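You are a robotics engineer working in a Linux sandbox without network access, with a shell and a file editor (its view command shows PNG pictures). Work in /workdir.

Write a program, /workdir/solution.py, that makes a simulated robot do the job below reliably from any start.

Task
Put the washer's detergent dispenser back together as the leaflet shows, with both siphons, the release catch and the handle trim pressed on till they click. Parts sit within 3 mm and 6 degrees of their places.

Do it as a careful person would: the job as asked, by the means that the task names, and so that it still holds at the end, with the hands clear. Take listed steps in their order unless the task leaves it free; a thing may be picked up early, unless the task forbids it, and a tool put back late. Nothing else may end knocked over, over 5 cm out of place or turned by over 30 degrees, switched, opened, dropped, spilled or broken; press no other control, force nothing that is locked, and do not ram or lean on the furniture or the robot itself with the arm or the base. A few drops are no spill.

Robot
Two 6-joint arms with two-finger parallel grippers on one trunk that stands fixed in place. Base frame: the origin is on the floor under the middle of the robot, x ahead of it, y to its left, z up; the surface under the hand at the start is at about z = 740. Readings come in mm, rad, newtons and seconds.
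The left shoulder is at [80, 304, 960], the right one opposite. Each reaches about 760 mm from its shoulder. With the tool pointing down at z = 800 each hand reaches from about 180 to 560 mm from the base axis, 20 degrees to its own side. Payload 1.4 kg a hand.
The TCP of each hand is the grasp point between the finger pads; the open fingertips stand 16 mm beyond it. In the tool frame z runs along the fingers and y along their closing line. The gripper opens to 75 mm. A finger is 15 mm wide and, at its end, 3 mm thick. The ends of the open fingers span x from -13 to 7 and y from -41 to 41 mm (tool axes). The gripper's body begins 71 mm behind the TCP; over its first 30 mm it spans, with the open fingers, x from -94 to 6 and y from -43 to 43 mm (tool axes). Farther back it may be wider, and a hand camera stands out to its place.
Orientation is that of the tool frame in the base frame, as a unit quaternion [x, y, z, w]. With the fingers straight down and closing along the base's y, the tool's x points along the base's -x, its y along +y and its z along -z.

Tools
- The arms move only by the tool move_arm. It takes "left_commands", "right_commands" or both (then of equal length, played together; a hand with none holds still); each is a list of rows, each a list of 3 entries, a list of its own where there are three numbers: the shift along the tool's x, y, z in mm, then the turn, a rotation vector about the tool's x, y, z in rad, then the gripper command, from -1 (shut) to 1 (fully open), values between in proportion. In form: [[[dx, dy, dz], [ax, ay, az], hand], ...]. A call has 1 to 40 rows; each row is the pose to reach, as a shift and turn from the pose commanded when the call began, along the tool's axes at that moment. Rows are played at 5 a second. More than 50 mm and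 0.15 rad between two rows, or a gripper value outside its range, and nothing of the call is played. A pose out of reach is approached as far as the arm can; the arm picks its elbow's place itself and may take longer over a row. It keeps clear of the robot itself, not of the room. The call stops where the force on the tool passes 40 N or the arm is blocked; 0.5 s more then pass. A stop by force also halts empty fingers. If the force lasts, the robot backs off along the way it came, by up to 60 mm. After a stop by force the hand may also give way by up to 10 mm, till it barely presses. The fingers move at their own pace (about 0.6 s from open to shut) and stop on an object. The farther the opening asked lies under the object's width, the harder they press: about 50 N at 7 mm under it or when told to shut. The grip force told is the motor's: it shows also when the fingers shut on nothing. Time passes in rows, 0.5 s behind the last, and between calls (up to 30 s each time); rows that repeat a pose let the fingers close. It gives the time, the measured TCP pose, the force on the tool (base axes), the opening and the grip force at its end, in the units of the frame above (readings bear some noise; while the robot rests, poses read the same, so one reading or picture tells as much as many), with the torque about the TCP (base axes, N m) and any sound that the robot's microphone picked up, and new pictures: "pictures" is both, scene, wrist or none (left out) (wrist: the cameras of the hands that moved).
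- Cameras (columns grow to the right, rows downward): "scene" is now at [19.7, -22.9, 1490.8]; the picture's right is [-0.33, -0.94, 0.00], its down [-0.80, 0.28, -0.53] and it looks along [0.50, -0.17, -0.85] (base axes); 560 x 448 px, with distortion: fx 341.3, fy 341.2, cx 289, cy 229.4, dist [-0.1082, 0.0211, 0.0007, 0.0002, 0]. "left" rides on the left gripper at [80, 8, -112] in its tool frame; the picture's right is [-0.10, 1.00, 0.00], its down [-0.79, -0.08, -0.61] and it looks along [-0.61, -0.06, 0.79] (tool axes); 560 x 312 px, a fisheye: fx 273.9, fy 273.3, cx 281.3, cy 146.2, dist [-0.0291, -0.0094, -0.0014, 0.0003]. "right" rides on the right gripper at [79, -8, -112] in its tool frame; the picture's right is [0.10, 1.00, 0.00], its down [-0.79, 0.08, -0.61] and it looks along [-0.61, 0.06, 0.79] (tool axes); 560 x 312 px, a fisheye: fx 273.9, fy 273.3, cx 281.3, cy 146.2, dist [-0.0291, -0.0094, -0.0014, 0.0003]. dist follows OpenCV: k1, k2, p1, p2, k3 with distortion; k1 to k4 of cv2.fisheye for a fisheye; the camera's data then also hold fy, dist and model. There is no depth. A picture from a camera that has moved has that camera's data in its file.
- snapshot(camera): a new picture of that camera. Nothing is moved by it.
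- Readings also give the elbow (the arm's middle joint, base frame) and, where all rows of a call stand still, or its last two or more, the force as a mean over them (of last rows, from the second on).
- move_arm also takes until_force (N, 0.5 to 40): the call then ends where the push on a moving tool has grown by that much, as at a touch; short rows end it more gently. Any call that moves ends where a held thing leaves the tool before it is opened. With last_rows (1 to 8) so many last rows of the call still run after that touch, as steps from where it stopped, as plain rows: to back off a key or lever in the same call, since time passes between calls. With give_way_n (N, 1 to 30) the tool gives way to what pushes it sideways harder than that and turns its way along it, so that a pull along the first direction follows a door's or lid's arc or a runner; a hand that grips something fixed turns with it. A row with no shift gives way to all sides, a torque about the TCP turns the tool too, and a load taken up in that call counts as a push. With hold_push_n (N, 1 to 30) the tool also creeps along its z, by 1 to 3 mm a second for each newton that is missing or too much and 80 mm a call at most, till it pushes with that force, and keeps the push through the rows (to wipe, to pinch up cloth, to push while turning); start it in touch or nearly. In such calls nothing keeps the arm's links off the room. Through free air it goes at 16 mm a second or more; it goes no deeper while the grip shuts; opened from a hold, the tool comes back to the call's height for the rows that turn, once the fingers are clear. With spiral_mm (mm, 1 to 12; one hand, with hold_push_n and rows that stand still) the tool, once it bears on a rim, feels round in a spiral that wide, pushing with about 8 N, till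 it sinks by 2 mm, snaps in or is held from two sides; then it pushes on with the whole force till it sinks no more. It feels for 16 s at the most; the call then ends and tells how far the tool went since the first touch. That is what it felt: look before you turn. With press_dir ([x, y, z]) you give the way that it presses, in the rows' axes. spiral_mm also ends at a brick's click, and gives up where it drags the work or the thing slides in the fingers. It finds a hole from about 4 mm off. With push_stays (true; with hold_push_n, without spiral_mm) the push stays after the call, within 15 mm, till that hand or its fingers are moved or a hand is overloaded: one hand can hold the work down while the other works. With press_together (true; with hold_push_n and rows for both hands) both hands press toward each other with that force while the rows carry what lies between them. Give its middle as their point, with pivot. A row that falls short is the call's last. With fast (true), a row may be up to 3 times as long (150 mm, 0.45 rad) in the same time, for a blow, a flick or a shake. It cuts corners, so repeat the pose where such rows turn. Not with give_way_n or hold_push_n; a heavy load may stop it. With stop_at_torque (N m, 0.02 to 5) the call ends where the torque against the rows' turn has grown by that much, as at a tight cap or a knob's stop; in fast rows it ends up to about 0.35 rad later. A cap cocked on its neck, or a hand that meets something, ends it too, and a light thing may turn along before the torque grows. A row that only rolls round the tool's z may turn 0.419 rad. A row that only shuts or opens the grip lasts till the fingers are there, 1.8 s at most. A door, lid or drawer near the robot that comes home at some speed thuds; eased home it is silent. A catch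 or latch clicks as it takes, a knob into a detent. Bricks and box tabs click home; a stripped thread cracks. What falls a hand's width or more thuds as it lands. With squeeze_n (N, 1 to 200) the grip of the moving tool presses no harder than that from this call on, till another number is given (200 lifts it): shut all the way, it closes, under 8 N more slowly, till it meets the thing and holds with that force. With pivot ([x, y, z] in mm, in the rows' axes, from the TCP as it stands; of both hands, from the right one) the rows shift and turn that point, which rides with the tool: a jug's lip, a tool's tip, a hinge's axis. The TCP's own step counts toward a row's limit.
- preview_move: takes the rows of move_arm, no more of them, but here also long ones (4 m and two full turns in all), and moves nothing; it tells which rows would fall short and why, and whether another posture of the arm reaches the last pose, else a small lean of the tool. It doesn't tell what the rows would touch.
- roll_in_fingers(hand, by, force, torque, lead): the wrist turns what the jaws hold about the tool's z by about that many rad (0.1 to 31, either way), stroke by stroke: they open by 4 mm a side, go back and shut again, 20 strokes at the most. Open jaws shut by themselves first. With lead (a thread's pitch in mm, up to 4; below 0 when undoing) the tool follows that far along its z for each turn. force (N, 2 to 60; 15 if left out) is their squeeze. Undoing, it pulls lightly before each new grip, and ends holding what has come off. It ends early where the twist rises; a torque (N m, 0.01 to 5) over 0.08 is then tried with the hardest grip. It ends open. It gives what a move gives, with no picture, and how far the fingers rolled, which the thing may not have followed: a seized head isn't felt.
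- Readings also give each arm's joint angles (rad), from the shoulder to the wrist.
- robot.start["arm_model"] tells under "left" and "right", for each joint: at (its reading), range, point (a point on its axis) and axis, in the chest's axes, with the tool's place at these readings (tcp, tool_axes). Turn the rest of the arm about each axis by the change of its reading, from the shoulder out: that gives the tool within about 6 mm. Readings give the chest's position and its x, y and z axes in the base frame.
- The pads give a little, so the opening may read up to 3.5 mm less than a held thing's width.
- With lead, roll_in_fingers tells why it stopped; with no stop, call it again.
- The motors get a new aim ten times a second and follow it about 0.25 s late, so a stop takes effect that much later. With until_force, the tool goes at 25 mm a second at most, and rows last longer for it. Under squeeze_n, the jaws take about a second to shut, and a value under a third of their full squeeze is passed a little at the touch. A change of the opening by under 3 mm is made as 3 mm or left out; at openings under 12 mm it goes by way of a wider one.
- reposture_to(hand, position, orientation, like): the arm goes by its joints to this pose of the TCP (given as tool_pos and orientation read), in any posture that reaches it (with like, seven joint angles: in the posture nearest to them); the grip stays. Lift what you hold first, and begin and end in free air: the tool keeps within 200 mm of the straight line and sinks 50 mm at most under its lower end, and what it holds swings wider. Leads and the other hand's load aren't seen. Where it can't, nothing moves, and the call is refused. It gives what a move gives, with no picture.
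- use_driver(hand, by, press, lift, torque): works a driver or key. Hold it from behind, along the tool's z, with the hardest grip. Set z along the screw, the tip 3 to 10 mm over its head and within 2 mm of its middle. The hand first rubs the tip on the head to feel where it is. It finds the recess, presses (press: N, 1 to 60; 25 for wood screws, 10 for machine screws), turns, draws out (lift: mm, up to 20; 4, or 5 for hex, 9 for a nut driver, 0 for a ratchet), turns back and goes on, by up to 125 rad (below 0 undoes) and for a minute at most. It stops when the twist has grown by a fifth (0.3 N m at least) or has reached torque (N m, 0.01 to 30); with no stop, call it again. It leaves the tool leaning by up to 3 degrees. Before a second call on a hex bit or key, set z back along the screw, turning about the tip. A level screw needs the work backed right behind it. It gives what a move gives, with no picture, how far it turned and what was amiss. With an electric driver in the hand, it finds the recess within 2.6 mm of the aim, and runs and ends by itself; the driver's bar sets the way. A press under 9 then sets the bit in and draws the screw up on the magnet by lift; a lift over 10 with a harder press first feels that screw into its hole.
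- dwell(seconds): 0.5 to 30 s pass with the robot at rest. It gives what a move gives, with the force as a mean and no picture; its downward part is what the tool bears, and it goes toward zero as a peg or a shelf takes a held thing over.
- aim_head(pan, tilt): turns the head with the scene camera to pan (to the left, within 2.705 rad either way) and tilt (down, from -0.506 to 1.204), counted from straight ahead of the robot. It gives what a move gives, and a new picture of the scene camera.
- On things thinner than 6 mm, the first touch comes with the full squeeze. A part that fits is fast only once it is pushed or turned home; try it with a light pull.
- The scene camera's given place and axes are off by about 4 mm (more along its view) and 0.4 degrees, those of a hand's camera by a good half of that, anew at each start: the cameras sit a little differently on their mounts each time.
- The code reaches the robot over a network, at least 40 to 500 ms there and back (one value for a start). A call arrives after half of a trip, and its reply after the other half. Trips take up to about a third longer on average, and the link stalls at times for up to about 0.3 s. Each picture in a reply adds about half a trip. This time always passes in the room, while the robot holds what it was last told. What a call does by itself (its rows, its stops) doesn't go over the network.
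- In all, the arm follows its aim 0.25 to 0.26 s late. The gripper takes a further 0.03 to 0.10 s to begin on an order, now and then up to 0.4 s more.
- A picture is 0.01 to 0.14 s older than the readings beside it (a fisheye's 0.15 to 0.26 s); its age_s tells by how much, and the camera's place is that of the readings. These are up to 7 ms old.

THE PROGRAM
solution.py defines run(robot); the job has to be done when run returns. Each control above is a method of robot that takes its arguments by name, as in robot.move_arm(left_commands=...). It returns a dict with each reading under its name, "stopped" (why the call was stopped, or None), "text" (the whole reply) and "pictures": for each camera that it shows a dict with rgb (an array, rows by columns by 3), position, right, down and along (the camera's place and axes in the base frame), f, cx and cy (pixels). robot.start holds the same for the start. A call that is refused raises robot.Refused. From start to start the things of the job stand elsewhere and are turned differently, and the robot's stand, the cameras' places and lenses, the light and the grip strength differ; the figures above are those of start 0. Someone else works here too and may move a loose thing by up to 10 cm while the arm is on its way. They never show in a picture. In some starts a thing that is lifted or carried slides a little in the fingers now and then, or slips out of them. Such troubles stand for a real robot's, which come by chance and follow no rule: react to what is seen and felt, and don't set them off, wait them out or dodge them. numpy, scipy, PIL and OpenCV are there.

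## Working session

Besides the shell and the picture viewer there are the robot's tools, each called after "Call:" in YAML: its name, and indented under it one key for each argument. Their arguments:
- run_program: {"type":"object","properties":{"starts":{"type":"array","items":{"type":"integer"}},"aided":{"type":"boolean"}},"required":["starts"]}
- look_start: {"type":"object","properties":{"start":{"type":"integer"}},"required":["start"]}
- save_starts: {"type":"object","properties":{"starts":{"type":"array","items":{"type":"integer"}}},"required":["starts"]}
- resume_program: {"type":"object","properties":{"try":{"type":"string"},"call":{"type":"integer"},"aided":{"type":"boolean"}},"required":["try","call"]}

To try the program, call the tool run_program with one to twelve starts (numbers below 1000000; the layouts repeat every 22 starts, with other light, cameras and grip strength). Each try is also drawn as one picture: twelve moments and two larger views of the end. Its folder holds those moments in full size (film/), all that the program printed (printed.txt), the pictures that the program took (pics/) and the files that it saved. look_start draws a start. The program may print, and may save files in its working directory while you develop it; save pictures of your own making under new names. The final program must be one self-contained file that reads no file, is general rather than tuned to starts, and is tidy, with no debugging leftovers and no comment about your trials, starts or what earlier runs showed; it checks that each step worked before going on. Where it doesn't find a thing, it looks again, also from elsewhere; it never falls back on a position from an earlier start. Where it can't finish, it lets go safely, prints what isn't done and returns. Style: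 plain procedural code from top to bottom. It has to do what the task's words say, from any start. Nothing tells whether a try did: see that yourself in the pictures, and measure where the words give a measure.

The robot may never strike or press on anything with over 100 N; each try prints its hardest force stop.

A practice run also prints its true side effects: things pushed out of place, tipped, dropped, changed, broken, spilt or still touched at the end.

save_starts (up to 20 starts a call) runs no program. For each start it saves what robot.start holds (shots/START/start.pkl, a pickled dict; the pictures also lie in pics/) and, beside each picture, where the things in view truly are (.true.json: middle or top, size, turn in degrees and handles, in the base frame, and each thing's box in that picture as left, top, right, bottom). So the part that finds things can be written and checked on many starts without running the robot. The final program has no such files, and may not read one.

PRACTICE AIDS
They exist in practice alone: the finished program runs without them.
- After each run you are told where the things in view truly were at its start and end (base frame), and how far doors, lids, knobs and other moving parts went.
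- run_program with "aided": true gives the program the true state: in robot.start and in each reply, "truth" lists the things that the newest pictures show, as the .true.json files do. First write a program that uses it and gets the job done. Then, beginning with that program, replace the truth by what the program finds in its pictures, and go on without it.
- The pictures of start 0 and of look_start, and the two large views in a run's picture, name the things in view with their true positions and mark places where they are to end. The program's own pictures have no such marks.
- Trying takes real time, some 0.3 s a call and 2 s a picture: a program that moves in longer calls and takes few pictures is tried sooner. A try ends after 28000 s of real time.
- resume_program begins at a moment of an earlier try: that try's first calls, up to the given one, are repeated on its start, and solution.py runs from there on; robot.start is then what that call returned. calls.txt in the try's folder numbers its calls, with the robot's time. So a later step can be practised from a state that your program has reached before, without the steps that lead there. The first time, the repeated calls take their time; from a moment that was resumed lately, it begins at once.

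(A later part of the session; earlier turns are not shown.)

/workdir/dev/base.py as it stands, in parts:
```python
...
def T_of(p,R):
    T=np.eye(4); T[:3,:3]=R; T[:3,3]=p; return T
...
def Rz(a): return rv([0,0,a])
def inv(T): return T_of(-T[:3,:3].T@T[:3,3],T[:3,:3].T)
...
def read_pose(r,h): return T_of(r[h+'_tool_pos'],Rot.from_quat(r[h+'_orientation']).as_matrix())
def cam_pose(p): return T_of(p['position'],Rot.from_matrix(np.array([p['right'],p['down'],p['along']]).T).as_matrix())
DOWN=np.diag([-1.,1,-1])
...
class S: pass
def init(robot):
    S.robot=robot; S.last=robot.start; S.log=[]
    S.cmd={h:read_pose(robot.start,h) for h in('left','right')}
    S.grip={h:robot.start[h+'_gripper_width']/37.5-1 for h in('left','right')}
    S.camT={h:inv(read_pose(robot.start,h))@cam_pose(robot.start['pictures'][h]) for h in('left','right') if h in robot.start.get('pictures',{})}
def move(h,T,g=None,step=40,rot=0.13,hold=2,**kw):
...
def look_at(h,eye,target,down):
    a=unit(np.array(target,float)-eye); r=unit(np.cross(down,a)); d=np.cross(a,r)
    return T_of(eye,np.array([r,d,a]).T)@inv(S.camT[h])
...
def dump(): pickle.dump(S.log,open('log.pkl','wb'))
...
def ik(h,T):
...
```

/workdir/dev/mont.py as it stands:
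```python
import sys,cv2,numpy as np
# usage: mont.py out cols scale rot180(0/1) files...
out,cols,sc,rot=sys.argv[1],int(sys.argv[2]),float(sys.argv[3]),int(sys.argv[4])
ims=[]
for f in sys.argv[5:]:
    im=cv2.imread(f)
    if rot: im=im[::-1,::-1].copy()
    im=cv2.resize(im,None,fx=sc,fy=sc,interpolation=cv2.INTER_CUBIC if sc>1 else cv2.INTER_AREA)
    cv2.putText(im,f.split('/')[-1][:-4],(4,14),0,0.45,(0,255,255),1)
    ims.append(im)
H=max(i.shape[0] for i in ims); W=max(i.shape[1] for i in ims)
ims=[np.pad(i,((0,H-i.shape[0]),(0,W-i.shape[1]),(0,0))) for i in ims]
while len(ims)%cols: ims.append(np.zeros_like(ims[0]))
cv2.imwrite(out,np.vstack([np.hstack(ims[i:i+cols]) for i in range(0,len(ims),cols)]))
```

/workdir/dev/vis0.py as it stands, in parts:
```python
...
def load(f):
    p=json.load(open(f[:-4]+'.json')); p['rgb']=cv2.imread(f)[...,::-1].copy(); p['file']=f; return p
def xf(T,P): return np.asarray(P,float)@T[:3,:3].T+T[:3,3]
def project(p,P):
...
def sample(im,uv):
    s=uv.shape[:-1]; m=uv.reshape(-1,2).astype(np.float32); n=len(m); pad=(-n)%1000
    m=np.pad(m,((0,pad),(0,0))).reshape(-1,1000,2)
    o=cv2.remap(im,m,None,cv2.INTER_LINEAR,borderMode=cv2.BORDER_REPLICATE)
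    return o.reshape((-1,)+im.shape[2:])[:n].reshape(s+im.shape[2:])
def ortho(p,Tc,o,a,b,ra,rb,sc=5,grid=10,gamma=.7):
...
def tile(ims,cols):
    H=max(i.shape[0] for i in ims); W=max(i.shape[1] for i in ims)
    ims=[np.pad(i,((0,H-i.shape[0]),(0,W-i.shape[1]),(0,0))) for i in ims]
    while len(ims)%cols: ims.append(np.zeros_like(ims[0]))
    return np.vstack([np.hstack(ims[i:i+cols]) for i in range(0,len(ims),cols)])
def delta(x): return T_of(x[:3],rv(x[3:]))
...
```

View /workdir/tmp/a.png

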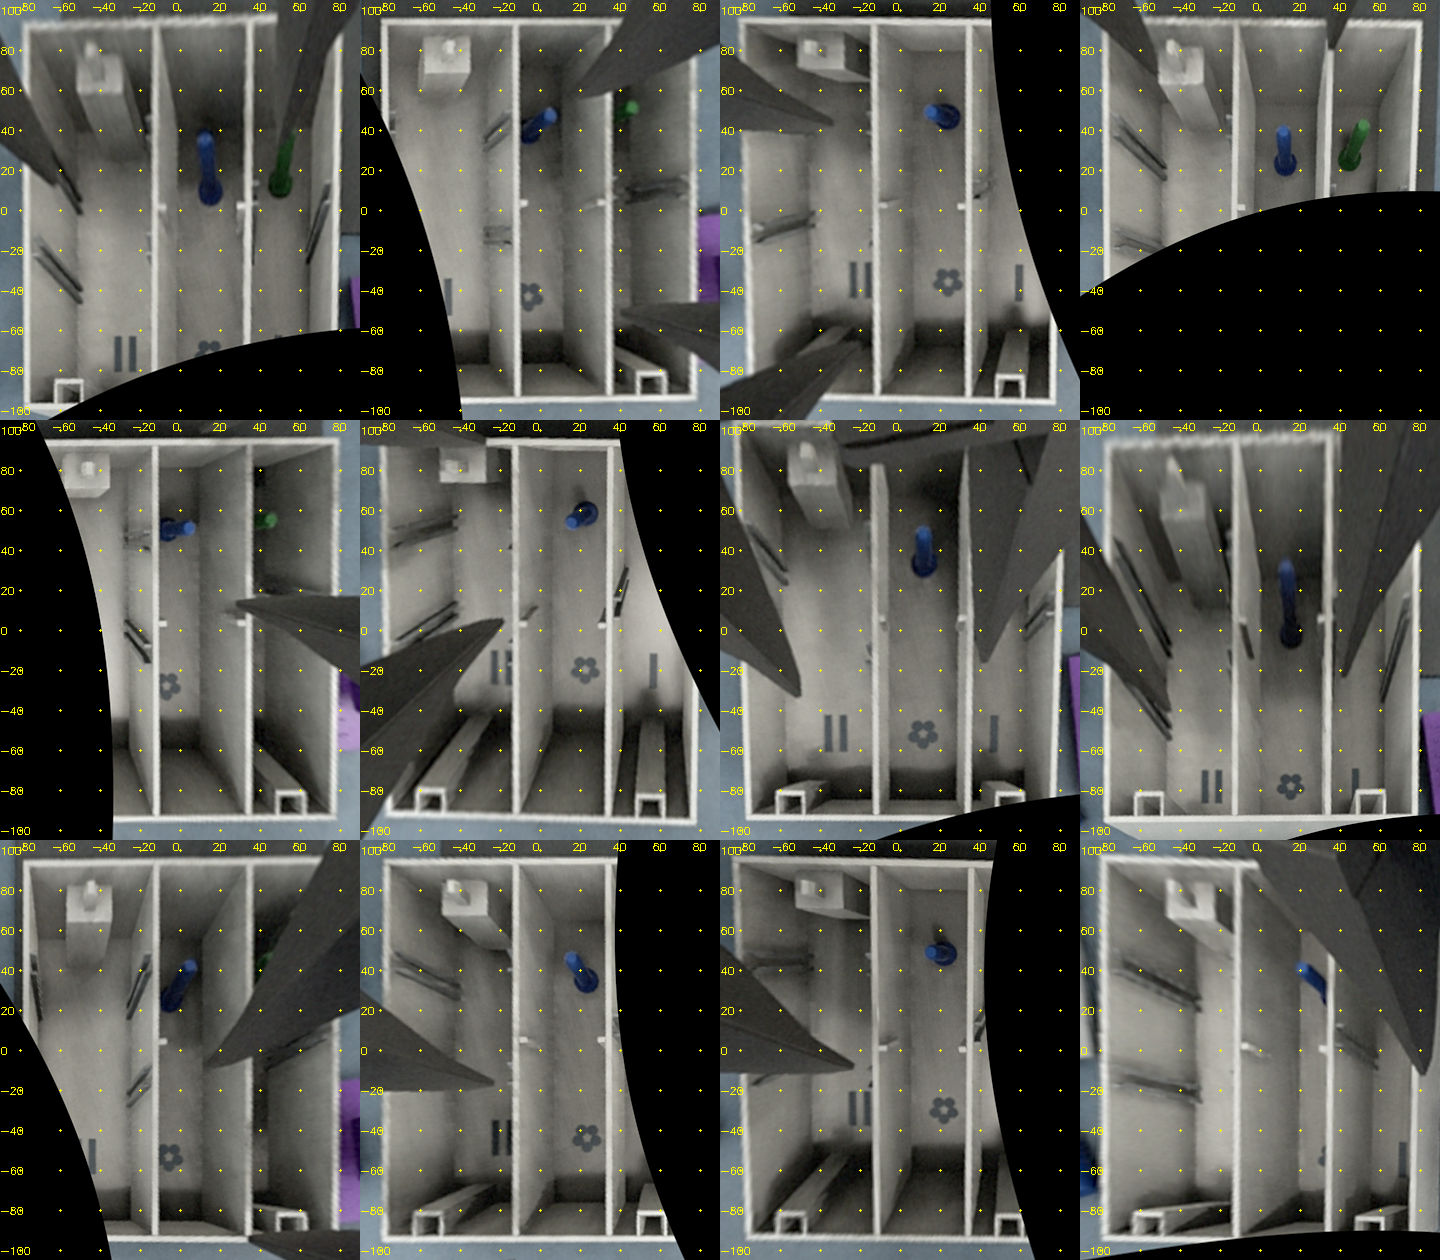

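```bash
cd /workdir; cat > dev/eng0.py <<'EOF'
exec(open('/workdir/dev/vis0.py').read())
def inside(B,P): return ((P[...,None,:]>B[:,0::2])&(P[...,None,:]<B[:,1::2])).all(-1).any(-1)
def edge_table(B,step=2.5):
    "rows: box, axis, frac, su, sv"
    out=[]
    for i,b in enumerate(B):
        for ax in range(3):
            L=b[2*ax+1]-b[2*ax]; n=int(round(L/step))
            if L<3.5: continue
            for su in(0,1):
                for sv in(0,1):
                    for k in range(n): out.append((i,ax,(k+.5)/n,su,sv))
    E=np.array(out); P,t,a,b=edge_geom(B,E); e=.15
    keep=~(inside(B,P+e*(a+b))|inside(B,P+e*(a-b))|inside(B,P+e*(b-a)))
    return E[keep]
def edge_geom(B,E):
    i=E[:,0].astype(int); ax=E[:,1].astype(int); u=(ax+1)%3; v=(ax+2)%3; su=E[:,3].astype(int); sv=E[:,4].astype(int); I=np.eye(3)
    P=I[ax]*(B[i,2*ax]+E[:,2]*(B[i,2*ax+1]-B[i,2*ax]))[:,None]+I[u]*B[i,2*u+su][:,None]+I[v]*B[i,2*v+sv][:,None]
    return P,I[ax],I[u]*(2*su-1)[:,None],I[v]*(2*sv-1)[:,None]
def blocked(B,eye,P,eps=.05):
    d=eye-P; d=np.where(np.abs(d)<1e-9,1e-9,d)
    t1=(B[:,0::2]+eps-P[:,None])/d[:,None]; t2=(B[:,1::2]-eps-P[:,None])/d[:,None]
    a=np.minimum(t1,t2).max(-1); b=np.maximum(t1,t2).min(-1)
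    return ((a<b)&(b>0)&(a<1)).any(1)
def finger_mask(files):
    m=np.max([cv2.GaussianBlur(load(f)['rgb'].max(2),(0,0),1) for f in files],0)
    return cv2.dilate((m<85).astype(np.uint8),np.ones((9,9),np.uint8))
def measure(p,T,P,t,a,b,rng,bright,mask):
    uv=project(p,xf(T,P)); tv=project(p,xf(T,P+t*.1))-uv; tv/=np.linalg.norm(tv,axis=1,keepdims=True)+1e-9
    n=np.stack([-tv[:,1],tv[:,0]],1)
    s=np.arange(-rng-1,rng+1.01,.5)
    im=p['rgb'].astype(np.float32)
    pr=np.mean([sample(im,uv[:,None]+s[None,:,None]*n[:,None]+k*tv[:,None]) for k in(-1.5,-.5,.5,1.5)],0)
    g=pr[:,2:]-pr[:,:-2]; s=s[1:-1]
    mag=np.linalg.norm(g,axis=2)/1.73
    if bright is not None:
        sg=np.sign(np.sum((project(p,xf(T,P+bright*.1))-uv)*n,1))
        mag=np.where(sg[:,None]!=0,g.mean(2)*sg[:,None],mag)
    pk=(mag[:,1:-1]>mag[:,:-2])&(mag[:,1:-1]>=mag[:,2:])
    sc=np.where(pk,mag[:,1:-1],0)*np.exp(-.5*(s[1:-1]/rng)**2)
    k=sc.argmax(1)+1; r=np.arange(len(k)); y0,y1,y2=mag[r,k-1],mag[r,k],mag[r,k+1]
    off=s[k]+.25*(y0-y2)/np.minimum(y0-2*y1+y2,-1e-6)
    ok=(sc.max(1)>5)&(uv[:,0]>5)&(uv[:,0]<554)&(uv[:,1]>3)&(uv[:,1]<308)&(sample(mask,uv)==0)
    return uv+off[:,None]*n,n,np.minimum(y1/20,1)*ok
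def bundle(views,build,par,free,rngs,mask,top_bright=True,sel=None,shared=None):
    from scipy.optimize import least_squares
    E=edge_table(build(par))
    for rng in rngs:
        B=build(par); P,t,a,b=edge_geom(B,E); obs=[]
        for v in views:
            p,T=v; eye=inv(T)[:3,3]; d=eye-P; d/=np.linalg.norm(d,axis=1,keepdims=True)
            vis=(np.maximum((d*a).sum(1),(d*b).sum(1))>.1)&~blocked(B,eye,P)
            if sel: vis&=sel(P,t,a,b)
            br=np.where(a[:,2:]>.5,-b,np.where(b[:,2:]>.5,-a,0)) if top_bright else None
            i=np.where(vis)[0]; q,n,w=measure(p,T,P[i],t[i],a[i],b[i],rng,None if br is None else br[i],mask)
            k=w>0; obs.append((i[k],q[k],n[k],w[k]))
        def res(x):
            pp=dict(par); pp.update({k:par[k]+x[j] for j,k in enumerate(free)}); P=edge_geom(build(pp),E)[0]; R=[x[:len(free)]*.05]
            for j,((p,T),(i,q,n,w)) in enumerate(zip(views,obs)):
                dx=x[len(free)+6*j:][:6]
                R+= [((project(p,xf(delta(dx*[1,1,1,.01,.01,.01])@T,P[i]))-q)*n).sum(1)*w,dx*.05]
            return np.concatenate(R)
        s=least_squares(res,np.zeros(len(free)+6*len(views)),loss='cauchy',f_scale=max(.25,rng/8),max_nfev=12)
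        for j,k in enumerate(free): par[k]+=s.x[j]
        for j,v in enumerate(views): v[1]=delta(s.x[len(free)+6*j:][:6]*[1,1,1,.01,.01,.01])@v[1]
        print(rng,len(s.fun),np.median(abs(s.fun)).round(3),{k:round(float(par[k]),2) for k in free})
def overlay(p,T,B,sc=3,box=None):
    E=edge_table(B,1.5); P,t,a,b=edge_geom(B,E); eye=inv(T)[:3,3]
    uv=project(p,xf(T,P[~blocked(B,eye,P)]))
    im=cv2.resize((255*(p['rgb'][...,::-1]/255.)**.7).astype(np.uint8),None,fx=sc,fy=sc,interpolation=cv2.INTER_CUBIC)
    for u in ((uv+.5)*sc-.5).round().astype(int):
        if 0<=u[0]<im.shape[1] and 0<=u[1]<im.shape[0]: im[u[1]:u[1]+2,u[0]:u[0]+1]=(0,0,255)
    lo=np.maximum(uv.min(0)-10,0).astype(int)*sc; hi=(uv.max(0)+10).astype(int)*sc
    return im[lo[1]:hi[1],lo[0]:hi[0]][::-1,::-1]
EOF
cat > tmp/f2.py <<'EOF'
exec(open('dev/eng0.py').read())
po=pickle.load(open('tmp/poses1.pkl','rb'))
views=[[load(f),T] for f,T in po.items()]
mask=finger_mask(sorted(glob.glob('runs/007_start2/pics/*right.png')))
def build(q):
    w=q['w']; X=q['X'];Y=95;H=50
    B=[[-X,X,-Y,-Y+w,0,H],[-X,X,Y-w,Y,0,H],[-X,-X+w,-Y,Y,0,H],[X-w,X,-Y,Y,0,H],[q['d1']-q['wd']/2,q['d1']+q['wd']/2,-Y,Y,0,q['Hd']],[q['d2']-q['wd']/2,q['d2']+q['wd']/2,-Y,Y,0,q['Hd']],[-X,X,-Y,Y,0,2.5]]
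    for x in(-q['sx'],q['sx']):
        o,i=q['so'],q['si']
        B+=[[x-o,x-i,-Y+1,q['sy'],0,q['sh']],[x+i,x+o,-Y+1,q['sy'],0,q['sh']],[x-o,x+o,q['sy2'],q['sy'],0,q['sh']]]
    B+=[[q['px']-q['pw'],q['px']+q['pw'],q['py']-q['pd'],q['py']+q['pd'],0,q['ph']]]
    return np.array(B,float)
par=dict(w=2.5,X=78,d1=-13,d2=35,wd=2.5,Hd=50,sx=55,so=7.5,si=5.3,sy=-81,sy2=-83,sh=50,px=-44.5,pw=11,py=80,pd=9,ph=44)
sel=lambda P,t,a,b:(np.abs(t[:,2])<.5)&(P[:,2]>20)
bundle(views,build,par,['d1','d2'],[4,3],mask,sel=sel)
bundle(views,build,par,list(par),[4,3,2,2,1.5],mask,sel=sel)
pickle.dump((views,par),open('tmp/poses2.pkl','wb'))
B=build(par)
cv2.imwrite('tmp/a.png',tile([overlay(*views[i],B) for i in (3,5,6,9)],2))
EOF
time python3 tmp/f2.py
```

```text
4 7416 0.35 {'d1': -12.05, 'd2': 34.08}
3 7467 0.346 {'d1': -12.06, 'd2': 34.12}
4 7501 0.109 {'w': 3.08, 'X': 77.99, 'd1': -11.95, 'd2': 34.0, 'wd': 3.0, 'Hd': 50.03, 'sx': 55.04, 'so': 7.51, 'si': 5.64, 'sy': -79.69, 'sy2': -82.19, 'sh': 50.09, 'px': -44.26, 'pw': 12.0, 'py': 82.15, 'pd': 9.38, 'ph': 40.05}
3 7474 0.095 {'w': 3.08, 'X': 78.0, 'd1': -11.95, 'd2': 34.0, 'wd': 2.99, 'Hd': 50.02, 'sx': 55.05, 'so': 7.49, 'si': 5.64, 'sy': -79.68, 'sy2': -82.19, 'sh': 50.09, 'px': -44.25, 'pw': 12.02, 'py': 82.2, 'pd': 9.4, 'ph': 40.01}
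2 7468 0.095 {'w': 3.08, 'X': 77.99, 'd1': -11.95, 'd2': 34.01, 'wd': 2.99, 'Hd': 50.02, 'sx': 55.05, 'so': 7.49, 'si': 5.63, 'sy': -79.69, 'sy2': -82.19, 'sh': 50.08, 'px': -44.25, 'pw': 12.02, 'py': 82.21, 'pd': 9.41, 'ph': 39.99}
2 7467 0.094 {'w': 3.08, 'X': 77.99, 'd1': -11.95, 'd2': 34.01, 'wd': 2.99, 'Hd': 50.01, 'sx': 55.05, 'so': 7.49, 'si': 5.64, 'sy': -79.69, 'sy2': -82.19, 'sh': 50.08, 'px': -44.25, 'pw': 12.02, 'py': 82.21, 'pd': 9.41, 'ph': 39.99}
1.5 7458 0.094 {'w': 3.08, 'X': 77.99, 'd1': -11.95, 'd2': 34.01, 'wd': 2.99, 'Hd': 50.01, 'sx': 55.05, 'so': 7.49, 'si': 5.64, 'sy': -79.69, 'sy2': -82.19, 'sh': 50.08, 'px': -44.25, 'pw': 12.02, 'py': 82.22, 'pd': 9.42, 'ph': 39.99}
real	0m11.850s
user	0m21.337s
sys	0m0.216s
```

View /workdir/tmp/a.png

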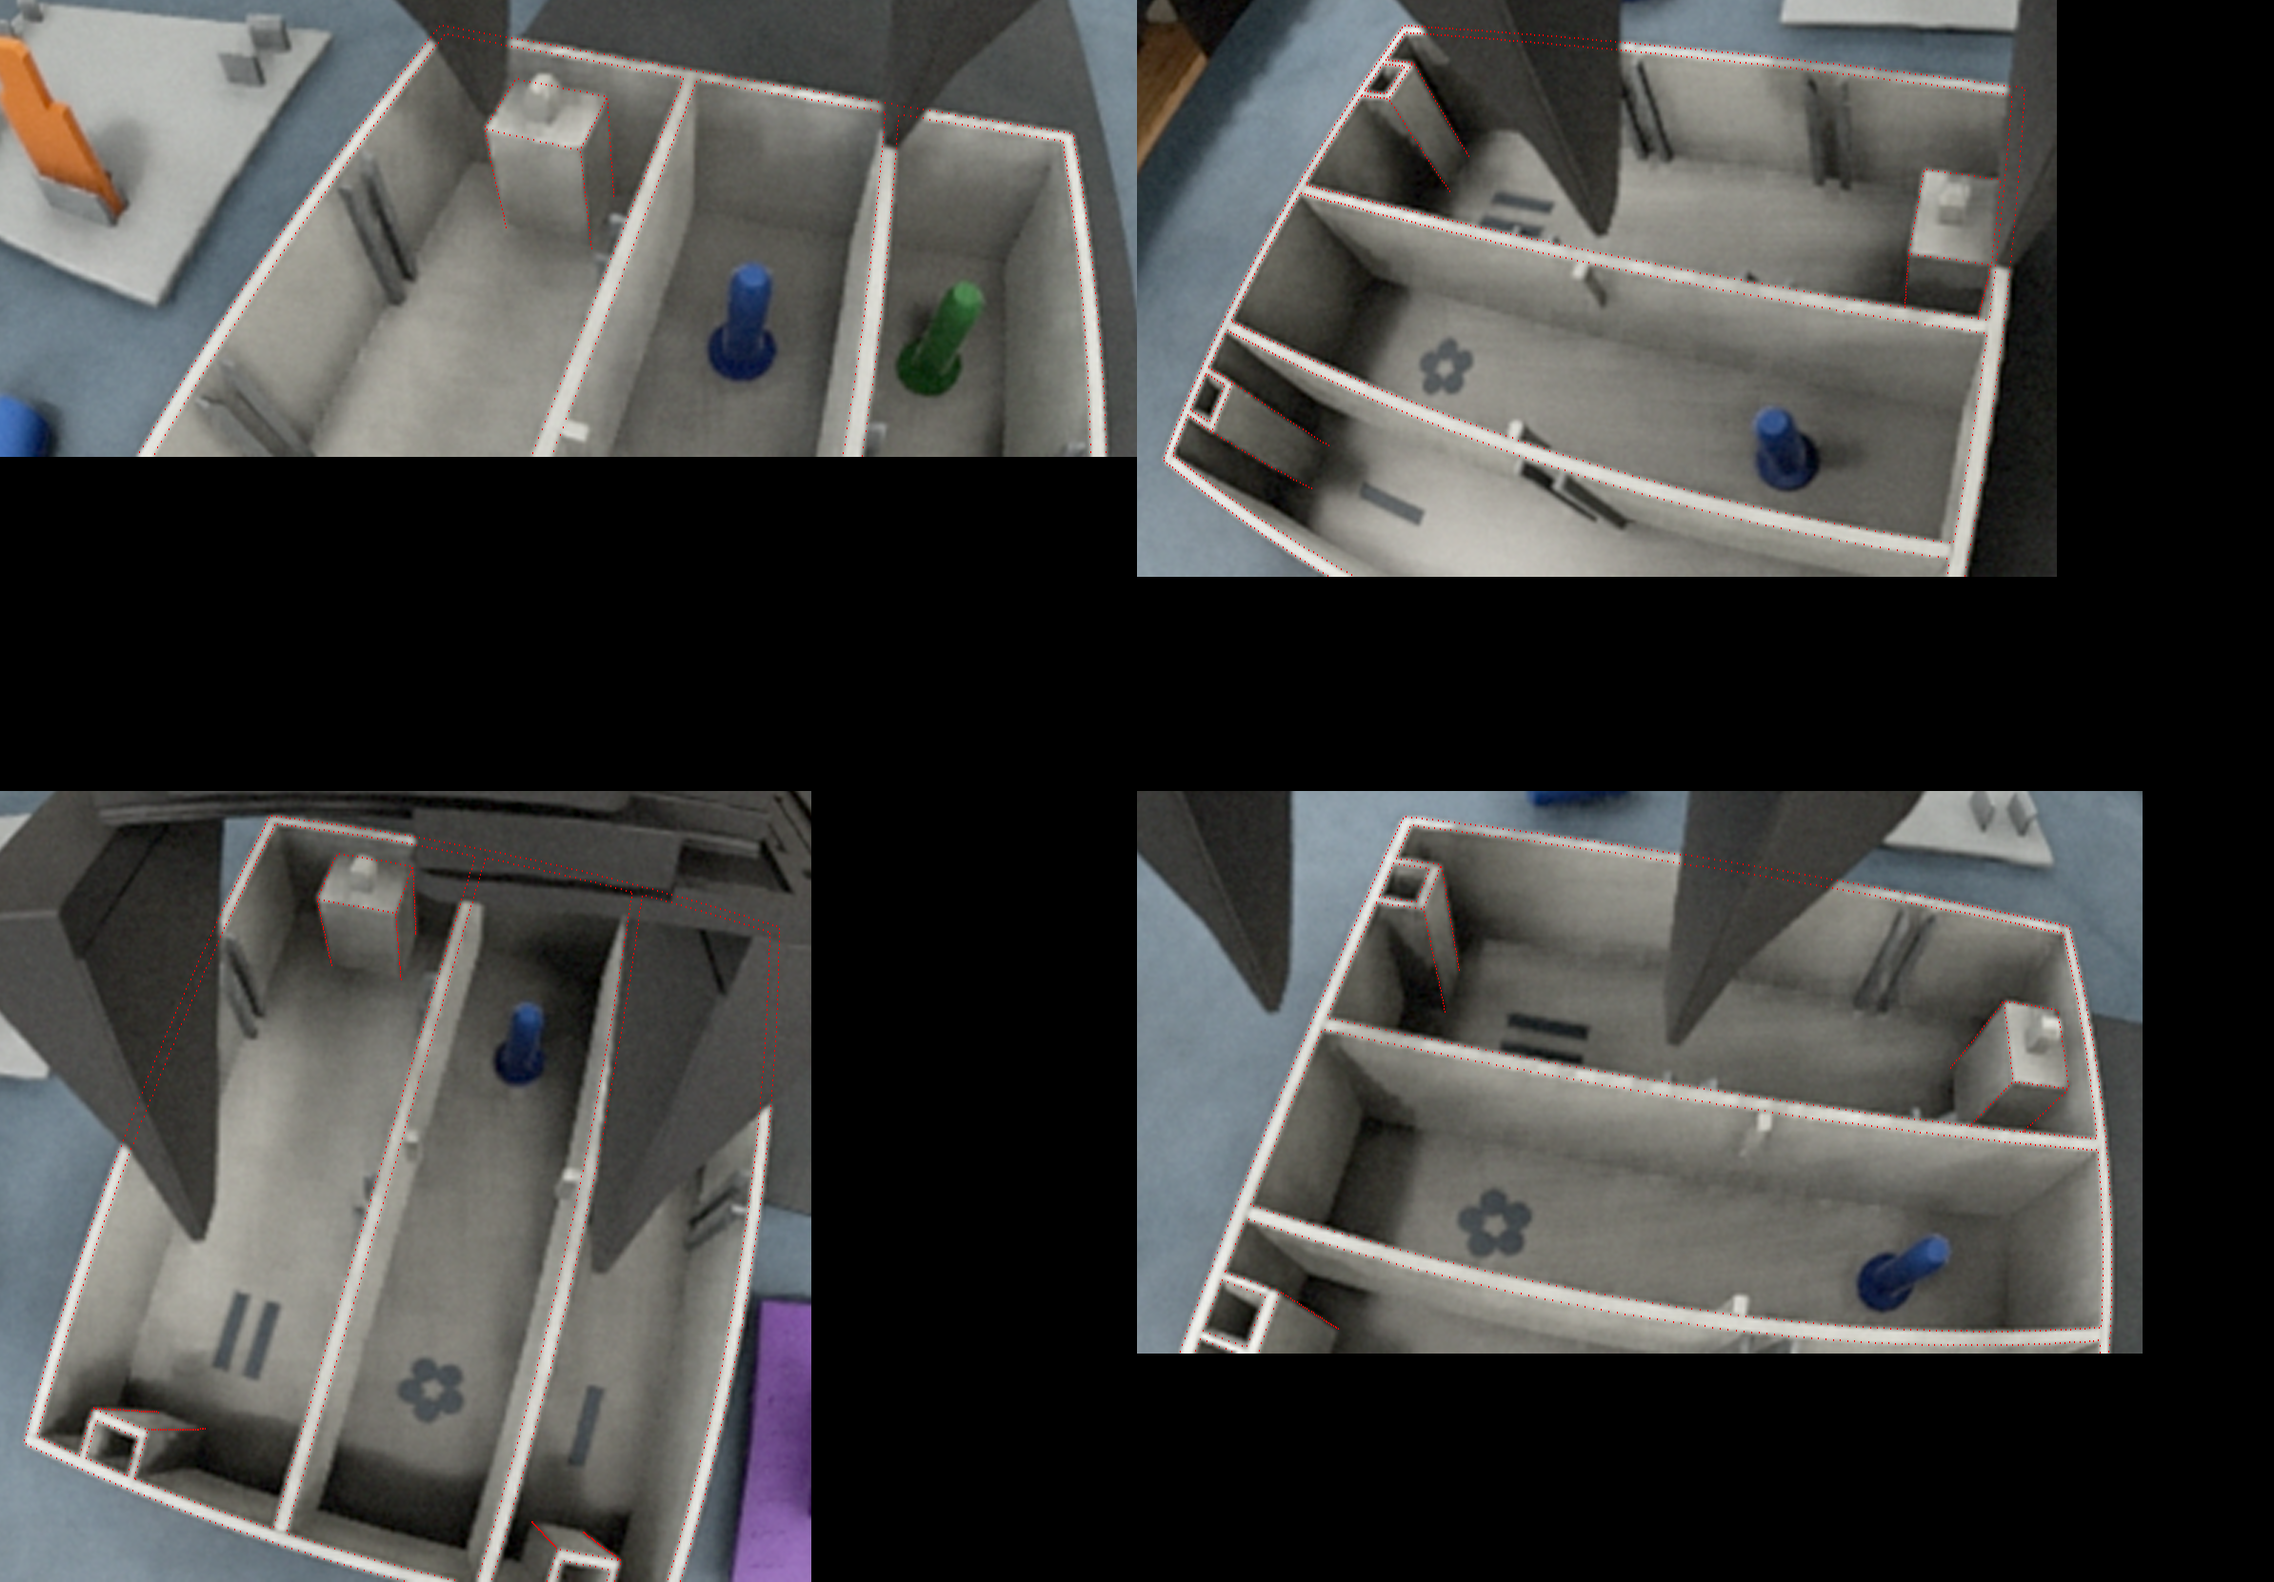

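```bash
cd /workdir; cat > tmp/f3.py <<'EOF'
exec(open('dev/eng0.py').read())
views,par=pickle.load(open('tmp/poses2.pkl','rb'))
X,Y,Z=np.eye(3)
ims=[ortho(*views[3],[0,55,0],X,Z,(-5,70),(-5,45),6,5),ortho(*views[7],[0,55,0],X,Z,(-5,70),(-5,45),6,5),ortho(*views[9],[11,0,0],Y,Z,(20,95),(-5,45),6,5),
ortho(*views[3],[0,82,0],X,Z,(-80,-5),(20,70),6,5),ortho(*views[9],[-44.25,0,0],Y,Z,(35,110),(20,70),6,5),ortho(*views[4],[0,0,50],X,Y,(-80,-5),(50,100),6,5),
ortho(*views[5],[-73.5,0,0],Y,Z,(-20,55),(0,50),6,5),ortho(*views[4],[-15,0,0],Y,Z,(-20,55),(0,50),6,5),ortho(*views[1],[73.5,0,0],Y,Z,(-20,55),(0,50),6,5)]
cv2.imwrite('tmp/a.png',tile(ims,3))
EOF
python3 tmp/f3.py
```

```text
(no output)
```

View /workdir/tmp/a.png

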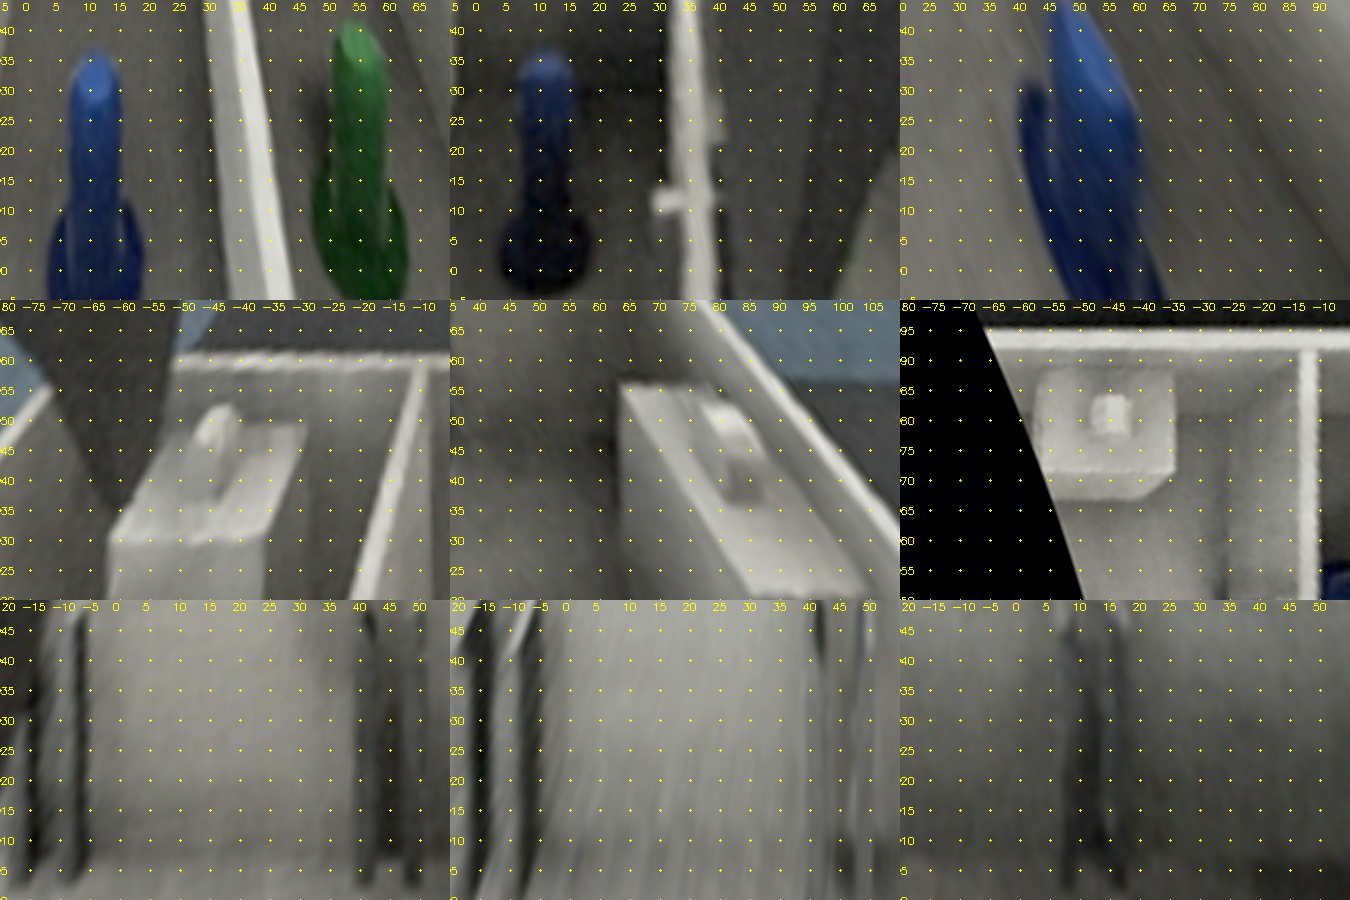

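```bash
cd /workdir; cat > dev/e4.py <<'EOF'
def run(robot):
    init(robot)
    P=np.array([380,0,900.])
    # right hand on show, pointing down; left camera looks from the left
    for g in (1,0.2,-0.5,-1):
        r=move('right',S.cmd['right'],g=g,hold=5,pictures='wrist'); print(g,r['right_gripper_width'],r['right_grasp_force'])
        r=move('left',S.cmd['left'],g=g,hold=5,pictures='wrist'); print(g,r['left_gripper_width'])
    move('left',S.cmd['left'],g=1)
    move('right',T_of([380,-60,900],DOWN),g=-0.5)
    T=look_at('left',np.array([360,190,975.]),[390,-60,990],[0,0,1.])
    print(T,ik('left',T))
    r=move('left',T,hold=3,pictures='both'); print(r['text'])
    for yaw,g in ((0,-1),(45,-0.5),(90,-0.5),(90,-1),(90,1),(135,-0.5)):
        R=Rz(np.radians(yaw))@DOWN
        T=T_of(np.array([424,-60,900])+R[:,0]*44,R); print(ik('right',T))
        r=move('right',T,g=g,hold=4); robot.snapshot(camera='left')
    dump()
EOF
cat dev/base.py dev/e4.py > solution.py
```

```text
(no output)
```

Call:
run_program:
  starts: [7]
  aided: true

```text
start 7: the program ran to its end; ended at 51 s after 23 calls; force stops 0; side effects: none; picture: runs/008_start7/film.png
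truly, at the start (base frame, mm): detergent dispenser middle [580.0, 100.0, 768.0], turned -90.0 degrees; gel flap middle [535.0, 426.0, 779.0], turned -104.0 degrees; bleach baffle middle [512.0, 329.0, 779.0], turned -104.0 degrees; softener cover middle [607.0, -80.0, 753.0], turned -105.0 degrees; front panel middle [344.0, 288.0, 776.0], turned 71.0 degrees; blue siphon middle [380.0, 10.0, 749.0], turned 17.0 degrees; green siphon middle [364.0, 78.0, 749.0], turned -30.0 degrees; release catch middle [409.0, 138.0, 751.0], turned -176.0 degrees; handle trim middle [669.0, -241.0, 747.0], turned -66.0 degrees; slotted rest middle [562.0, 368.0, 750.0], turned -104.0 degrees; drying mat middle [570.0, 100.0, 741.0], turned -90.0 degrees
truly, at the end (base frame, mm): detergent dispenser middle [580.0, 100.0, 768.0], turned -90.0 degrees; gel flap middle [535.0, 426.0, 779.0], turned -104.0 degrees; bleach baffle middle [512.0, 329.0, 779.0], turned -104.0 degrees; softener cover middle [607.0, -80.0, 753.0], turned -105.0 degrees; front panel middle [344.0, 288.0, 776.0], turned 71.0 degrees; blue siphon middle [380.0, 10.0, 749.0], turned 17.0 degrees; green siphon middle [364.0, 78.0, 749.0], turned -30.0 degrees; release catch middle [409.0, 138.0, 751.0], turned -176.0 degrees; handle trim middle [669.0, -241.0, 747.0], turned -66.0 degrees; drying mat middle [570.0, 100.0, 741.0], turned -90.0 degrees; leaflet middle [818.0, 93.0, 873.0], turned -91.0 degrees; slotted rest middle [562.0, 368.0, 750.0], turned -104.0 degrees
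1 74.9 0.0
1 74.9
0.2 44.9 0.0
0.2 44.9
-0.5 19.1 0.1
-0.5 19.1
-1 0.0 43.4
-1 0.0
[[-1.64640492e-01  9.81380389e-01  9.89244219e-02  3.76525745e+02]
 [ 5.46092132e-01  1.74212346e-01 -8.19410424e-01  5.41211959e+01]
 [-8.21387176e-01 -8.08862865e-02 -5.64606515e-01  9.78091982e+02]
 [ 0.00000000e+00  0.00000000e+00  0.00000000e+00  1.00000000e+00]] (array([ 0.41018765,  0.09481248,  1.93672486,  0.47335695,  0.77847126,
       -0.66833824]), np.float64(0.7434712604165119))
time: 29.5
left_tool_pos: [376.5, 55.8, 979.1]
left_orientation: [0.551, 0.692, -0.326, 0.333]
left_force: [-0.2, 0.1, 0.9]
left_mean force: [-1.07, 0.92, 0.02]
left_ft_torque: [-0.01, 0.03, -0.01]
left_gripper_width: 74.9
left_grasp_force: 0.0
left_joint angles: [0.407, 0.091, 0.0, 1.936, 0.48, 0.78, -0.665]
left_elbow: [100.1, 282.9, 1222.9]
right_tool_pos: [379.2, -58.8, 897.7]
right_orientation: [-0.003, 1.0, 0.002, 0.003]
right_force: [-0.3, -0.5, -0.9]
right_mean force: [-0.87, -0.65, -0.19]
right_ft_torque: [0.0, -0.04, 0.0]
right_gripper_width: 19.1
right_grasp_force: 0.0
right_joint angles: [0.586, 0.67, 0.0, 1.255, 1.211, 1.571, 0.581]
right_elbow: [213.0, -198.1, 1167.0]
left joints allow a turn about the tool's z of: [1.396, -2.793]
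chest position: [-0.0, 0.2, 960.0]
chest axes: [[1.0, 0.0, 0.0], [0.0, 1.0, 0.0], [0.0, 0.0, 1.0]]
head pan, tilt: [0.195, 1.038]
(array([0.58291359, 0.67549662, 1.23763328, 1.22846275, 1.57079633,
       0.58291359]), np.float64(0.30653725330107906))
(array([ 0.58291359,  0.67549662,  1.23763328,  1.22846275,  1.57079633,
       -0.20248457]), np.float64(0.30653725330107906))
(array([ 0.58291359,  0.67549662,  1.23763328,  1.22846275,  1.57079633,
       -0.98788274]), np.float64(0.30653725330107906))
(array([ 0.58291359,  0.67549662,  1.23763328,  1.22846275,  1.57079633,
       -0.98788274]), np.float64(0.30653725330107906))
(array([ 0.58291359,  0.67549662,  1.23763328,  1.22846275,  1.57079633,
       -0.98788274]), np.float64(0.30653725330107906))
(array([ 0.58291359,  0.67549662,  1.23763328,  1.22846275,  1.57079633,
       -1.7732809 ]), np.float64(0.28571909876338974))
```

```bash
cd /workdir; D=$(ls -d runs/*_start7 | tail -1); echo $D; ls $D/pics/*.png | xargs -n1 basename | tr '\n' ' '; F=($(ls $D/pics/*left.png)); python3 dev/mont.py tmp/a.png 3 1 1 ${F[@]:3:9}
```

```text
runs/008_start7
000_left.png 000_right.png 000_scene.png 001_right.png 002_left.png 003_right.png 005_left.png 006_right.png 008_left.png 009_right.png 011_left.png 015_left.png 015_scene.png 017_left.png 020_left.png 022_left.png 025_left.png 027_left.png 030_left.png 
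```

View /workdir/tmp/a.png

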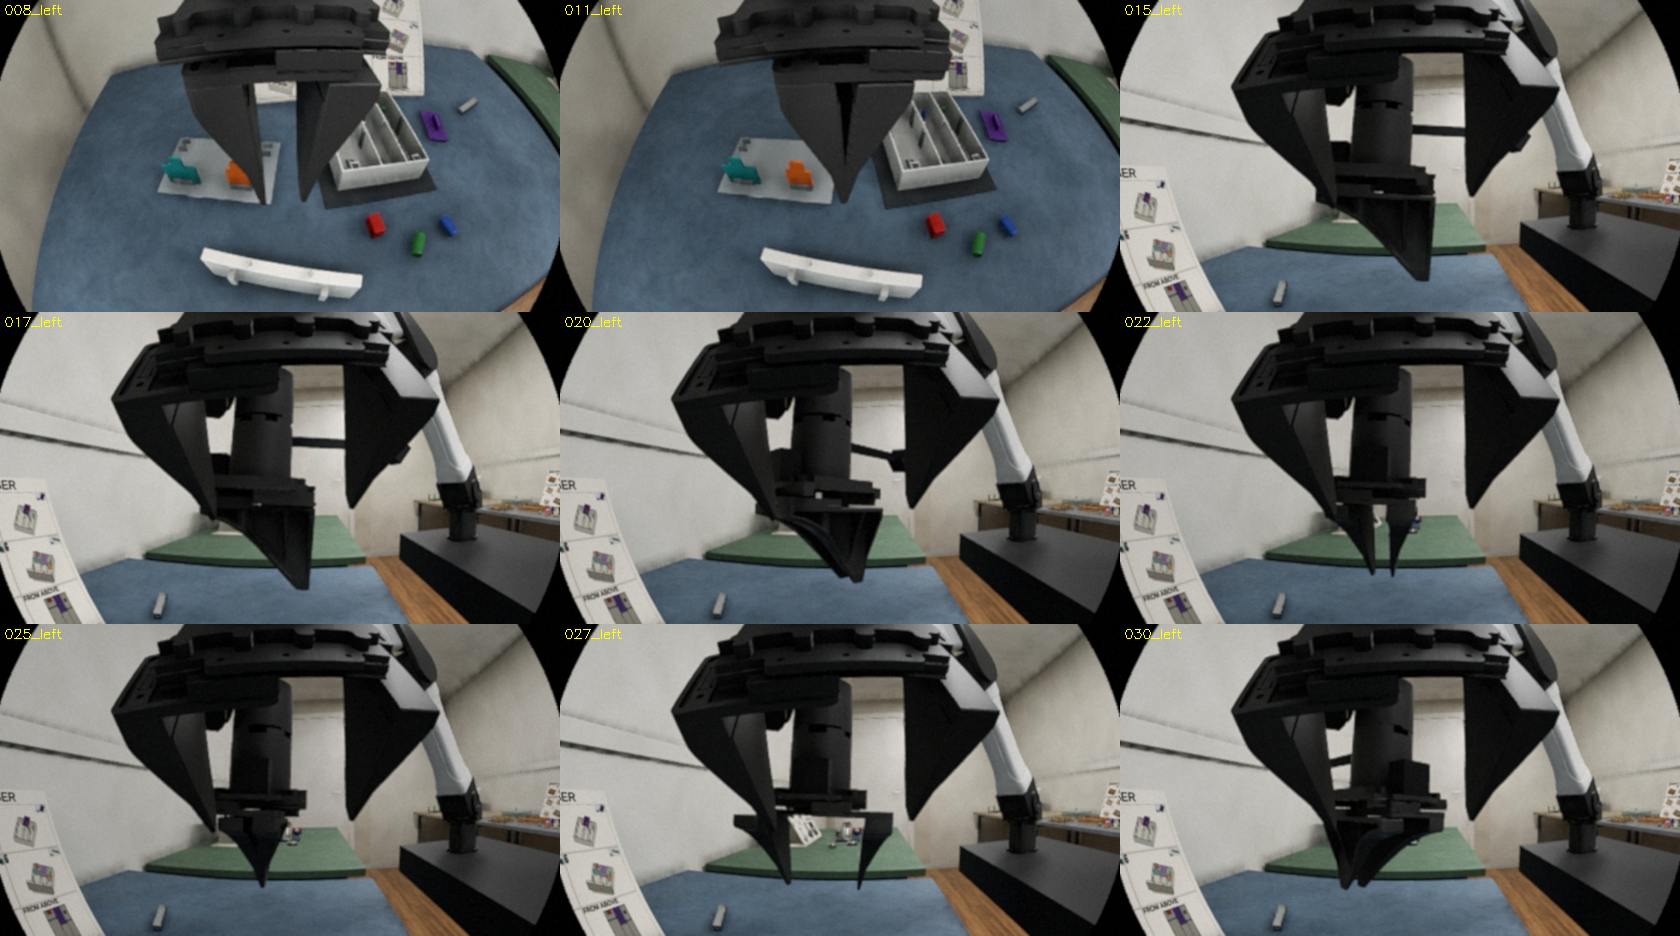

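```bash
cd /workdir; cat > tmp/f4.py <<'EOF'
exec(open('dev/eng0.py').read())
L=pickle.load(open('runs/008_start7/log.pkl','rb'))
X,Y,Z=np.eye(3); ims=[]
for f,k,pl in (('017',-6,0),('022',-4,1),('027',-2,1)):
    p=load(f'runs/008_start7/pics/{f}_left.png'); r=L[k][2]
    T=inv(cam_pose(p))@read_pose(r,'right')
    ims.append(ortho(p,T,[0,5,0],X,-Z,(-130,110),(-40,210),3,10,.5) if pl==0 else ortho(p,T,[-5,0,0],Y,-Z,(-90,90),(-40,210),3,10,.5))
cv2.imwrite('tmp/a.png',tile(ims,3)[:,:1980])
EOF
python3 tmp/f4.py
```

```text
(no output)
```

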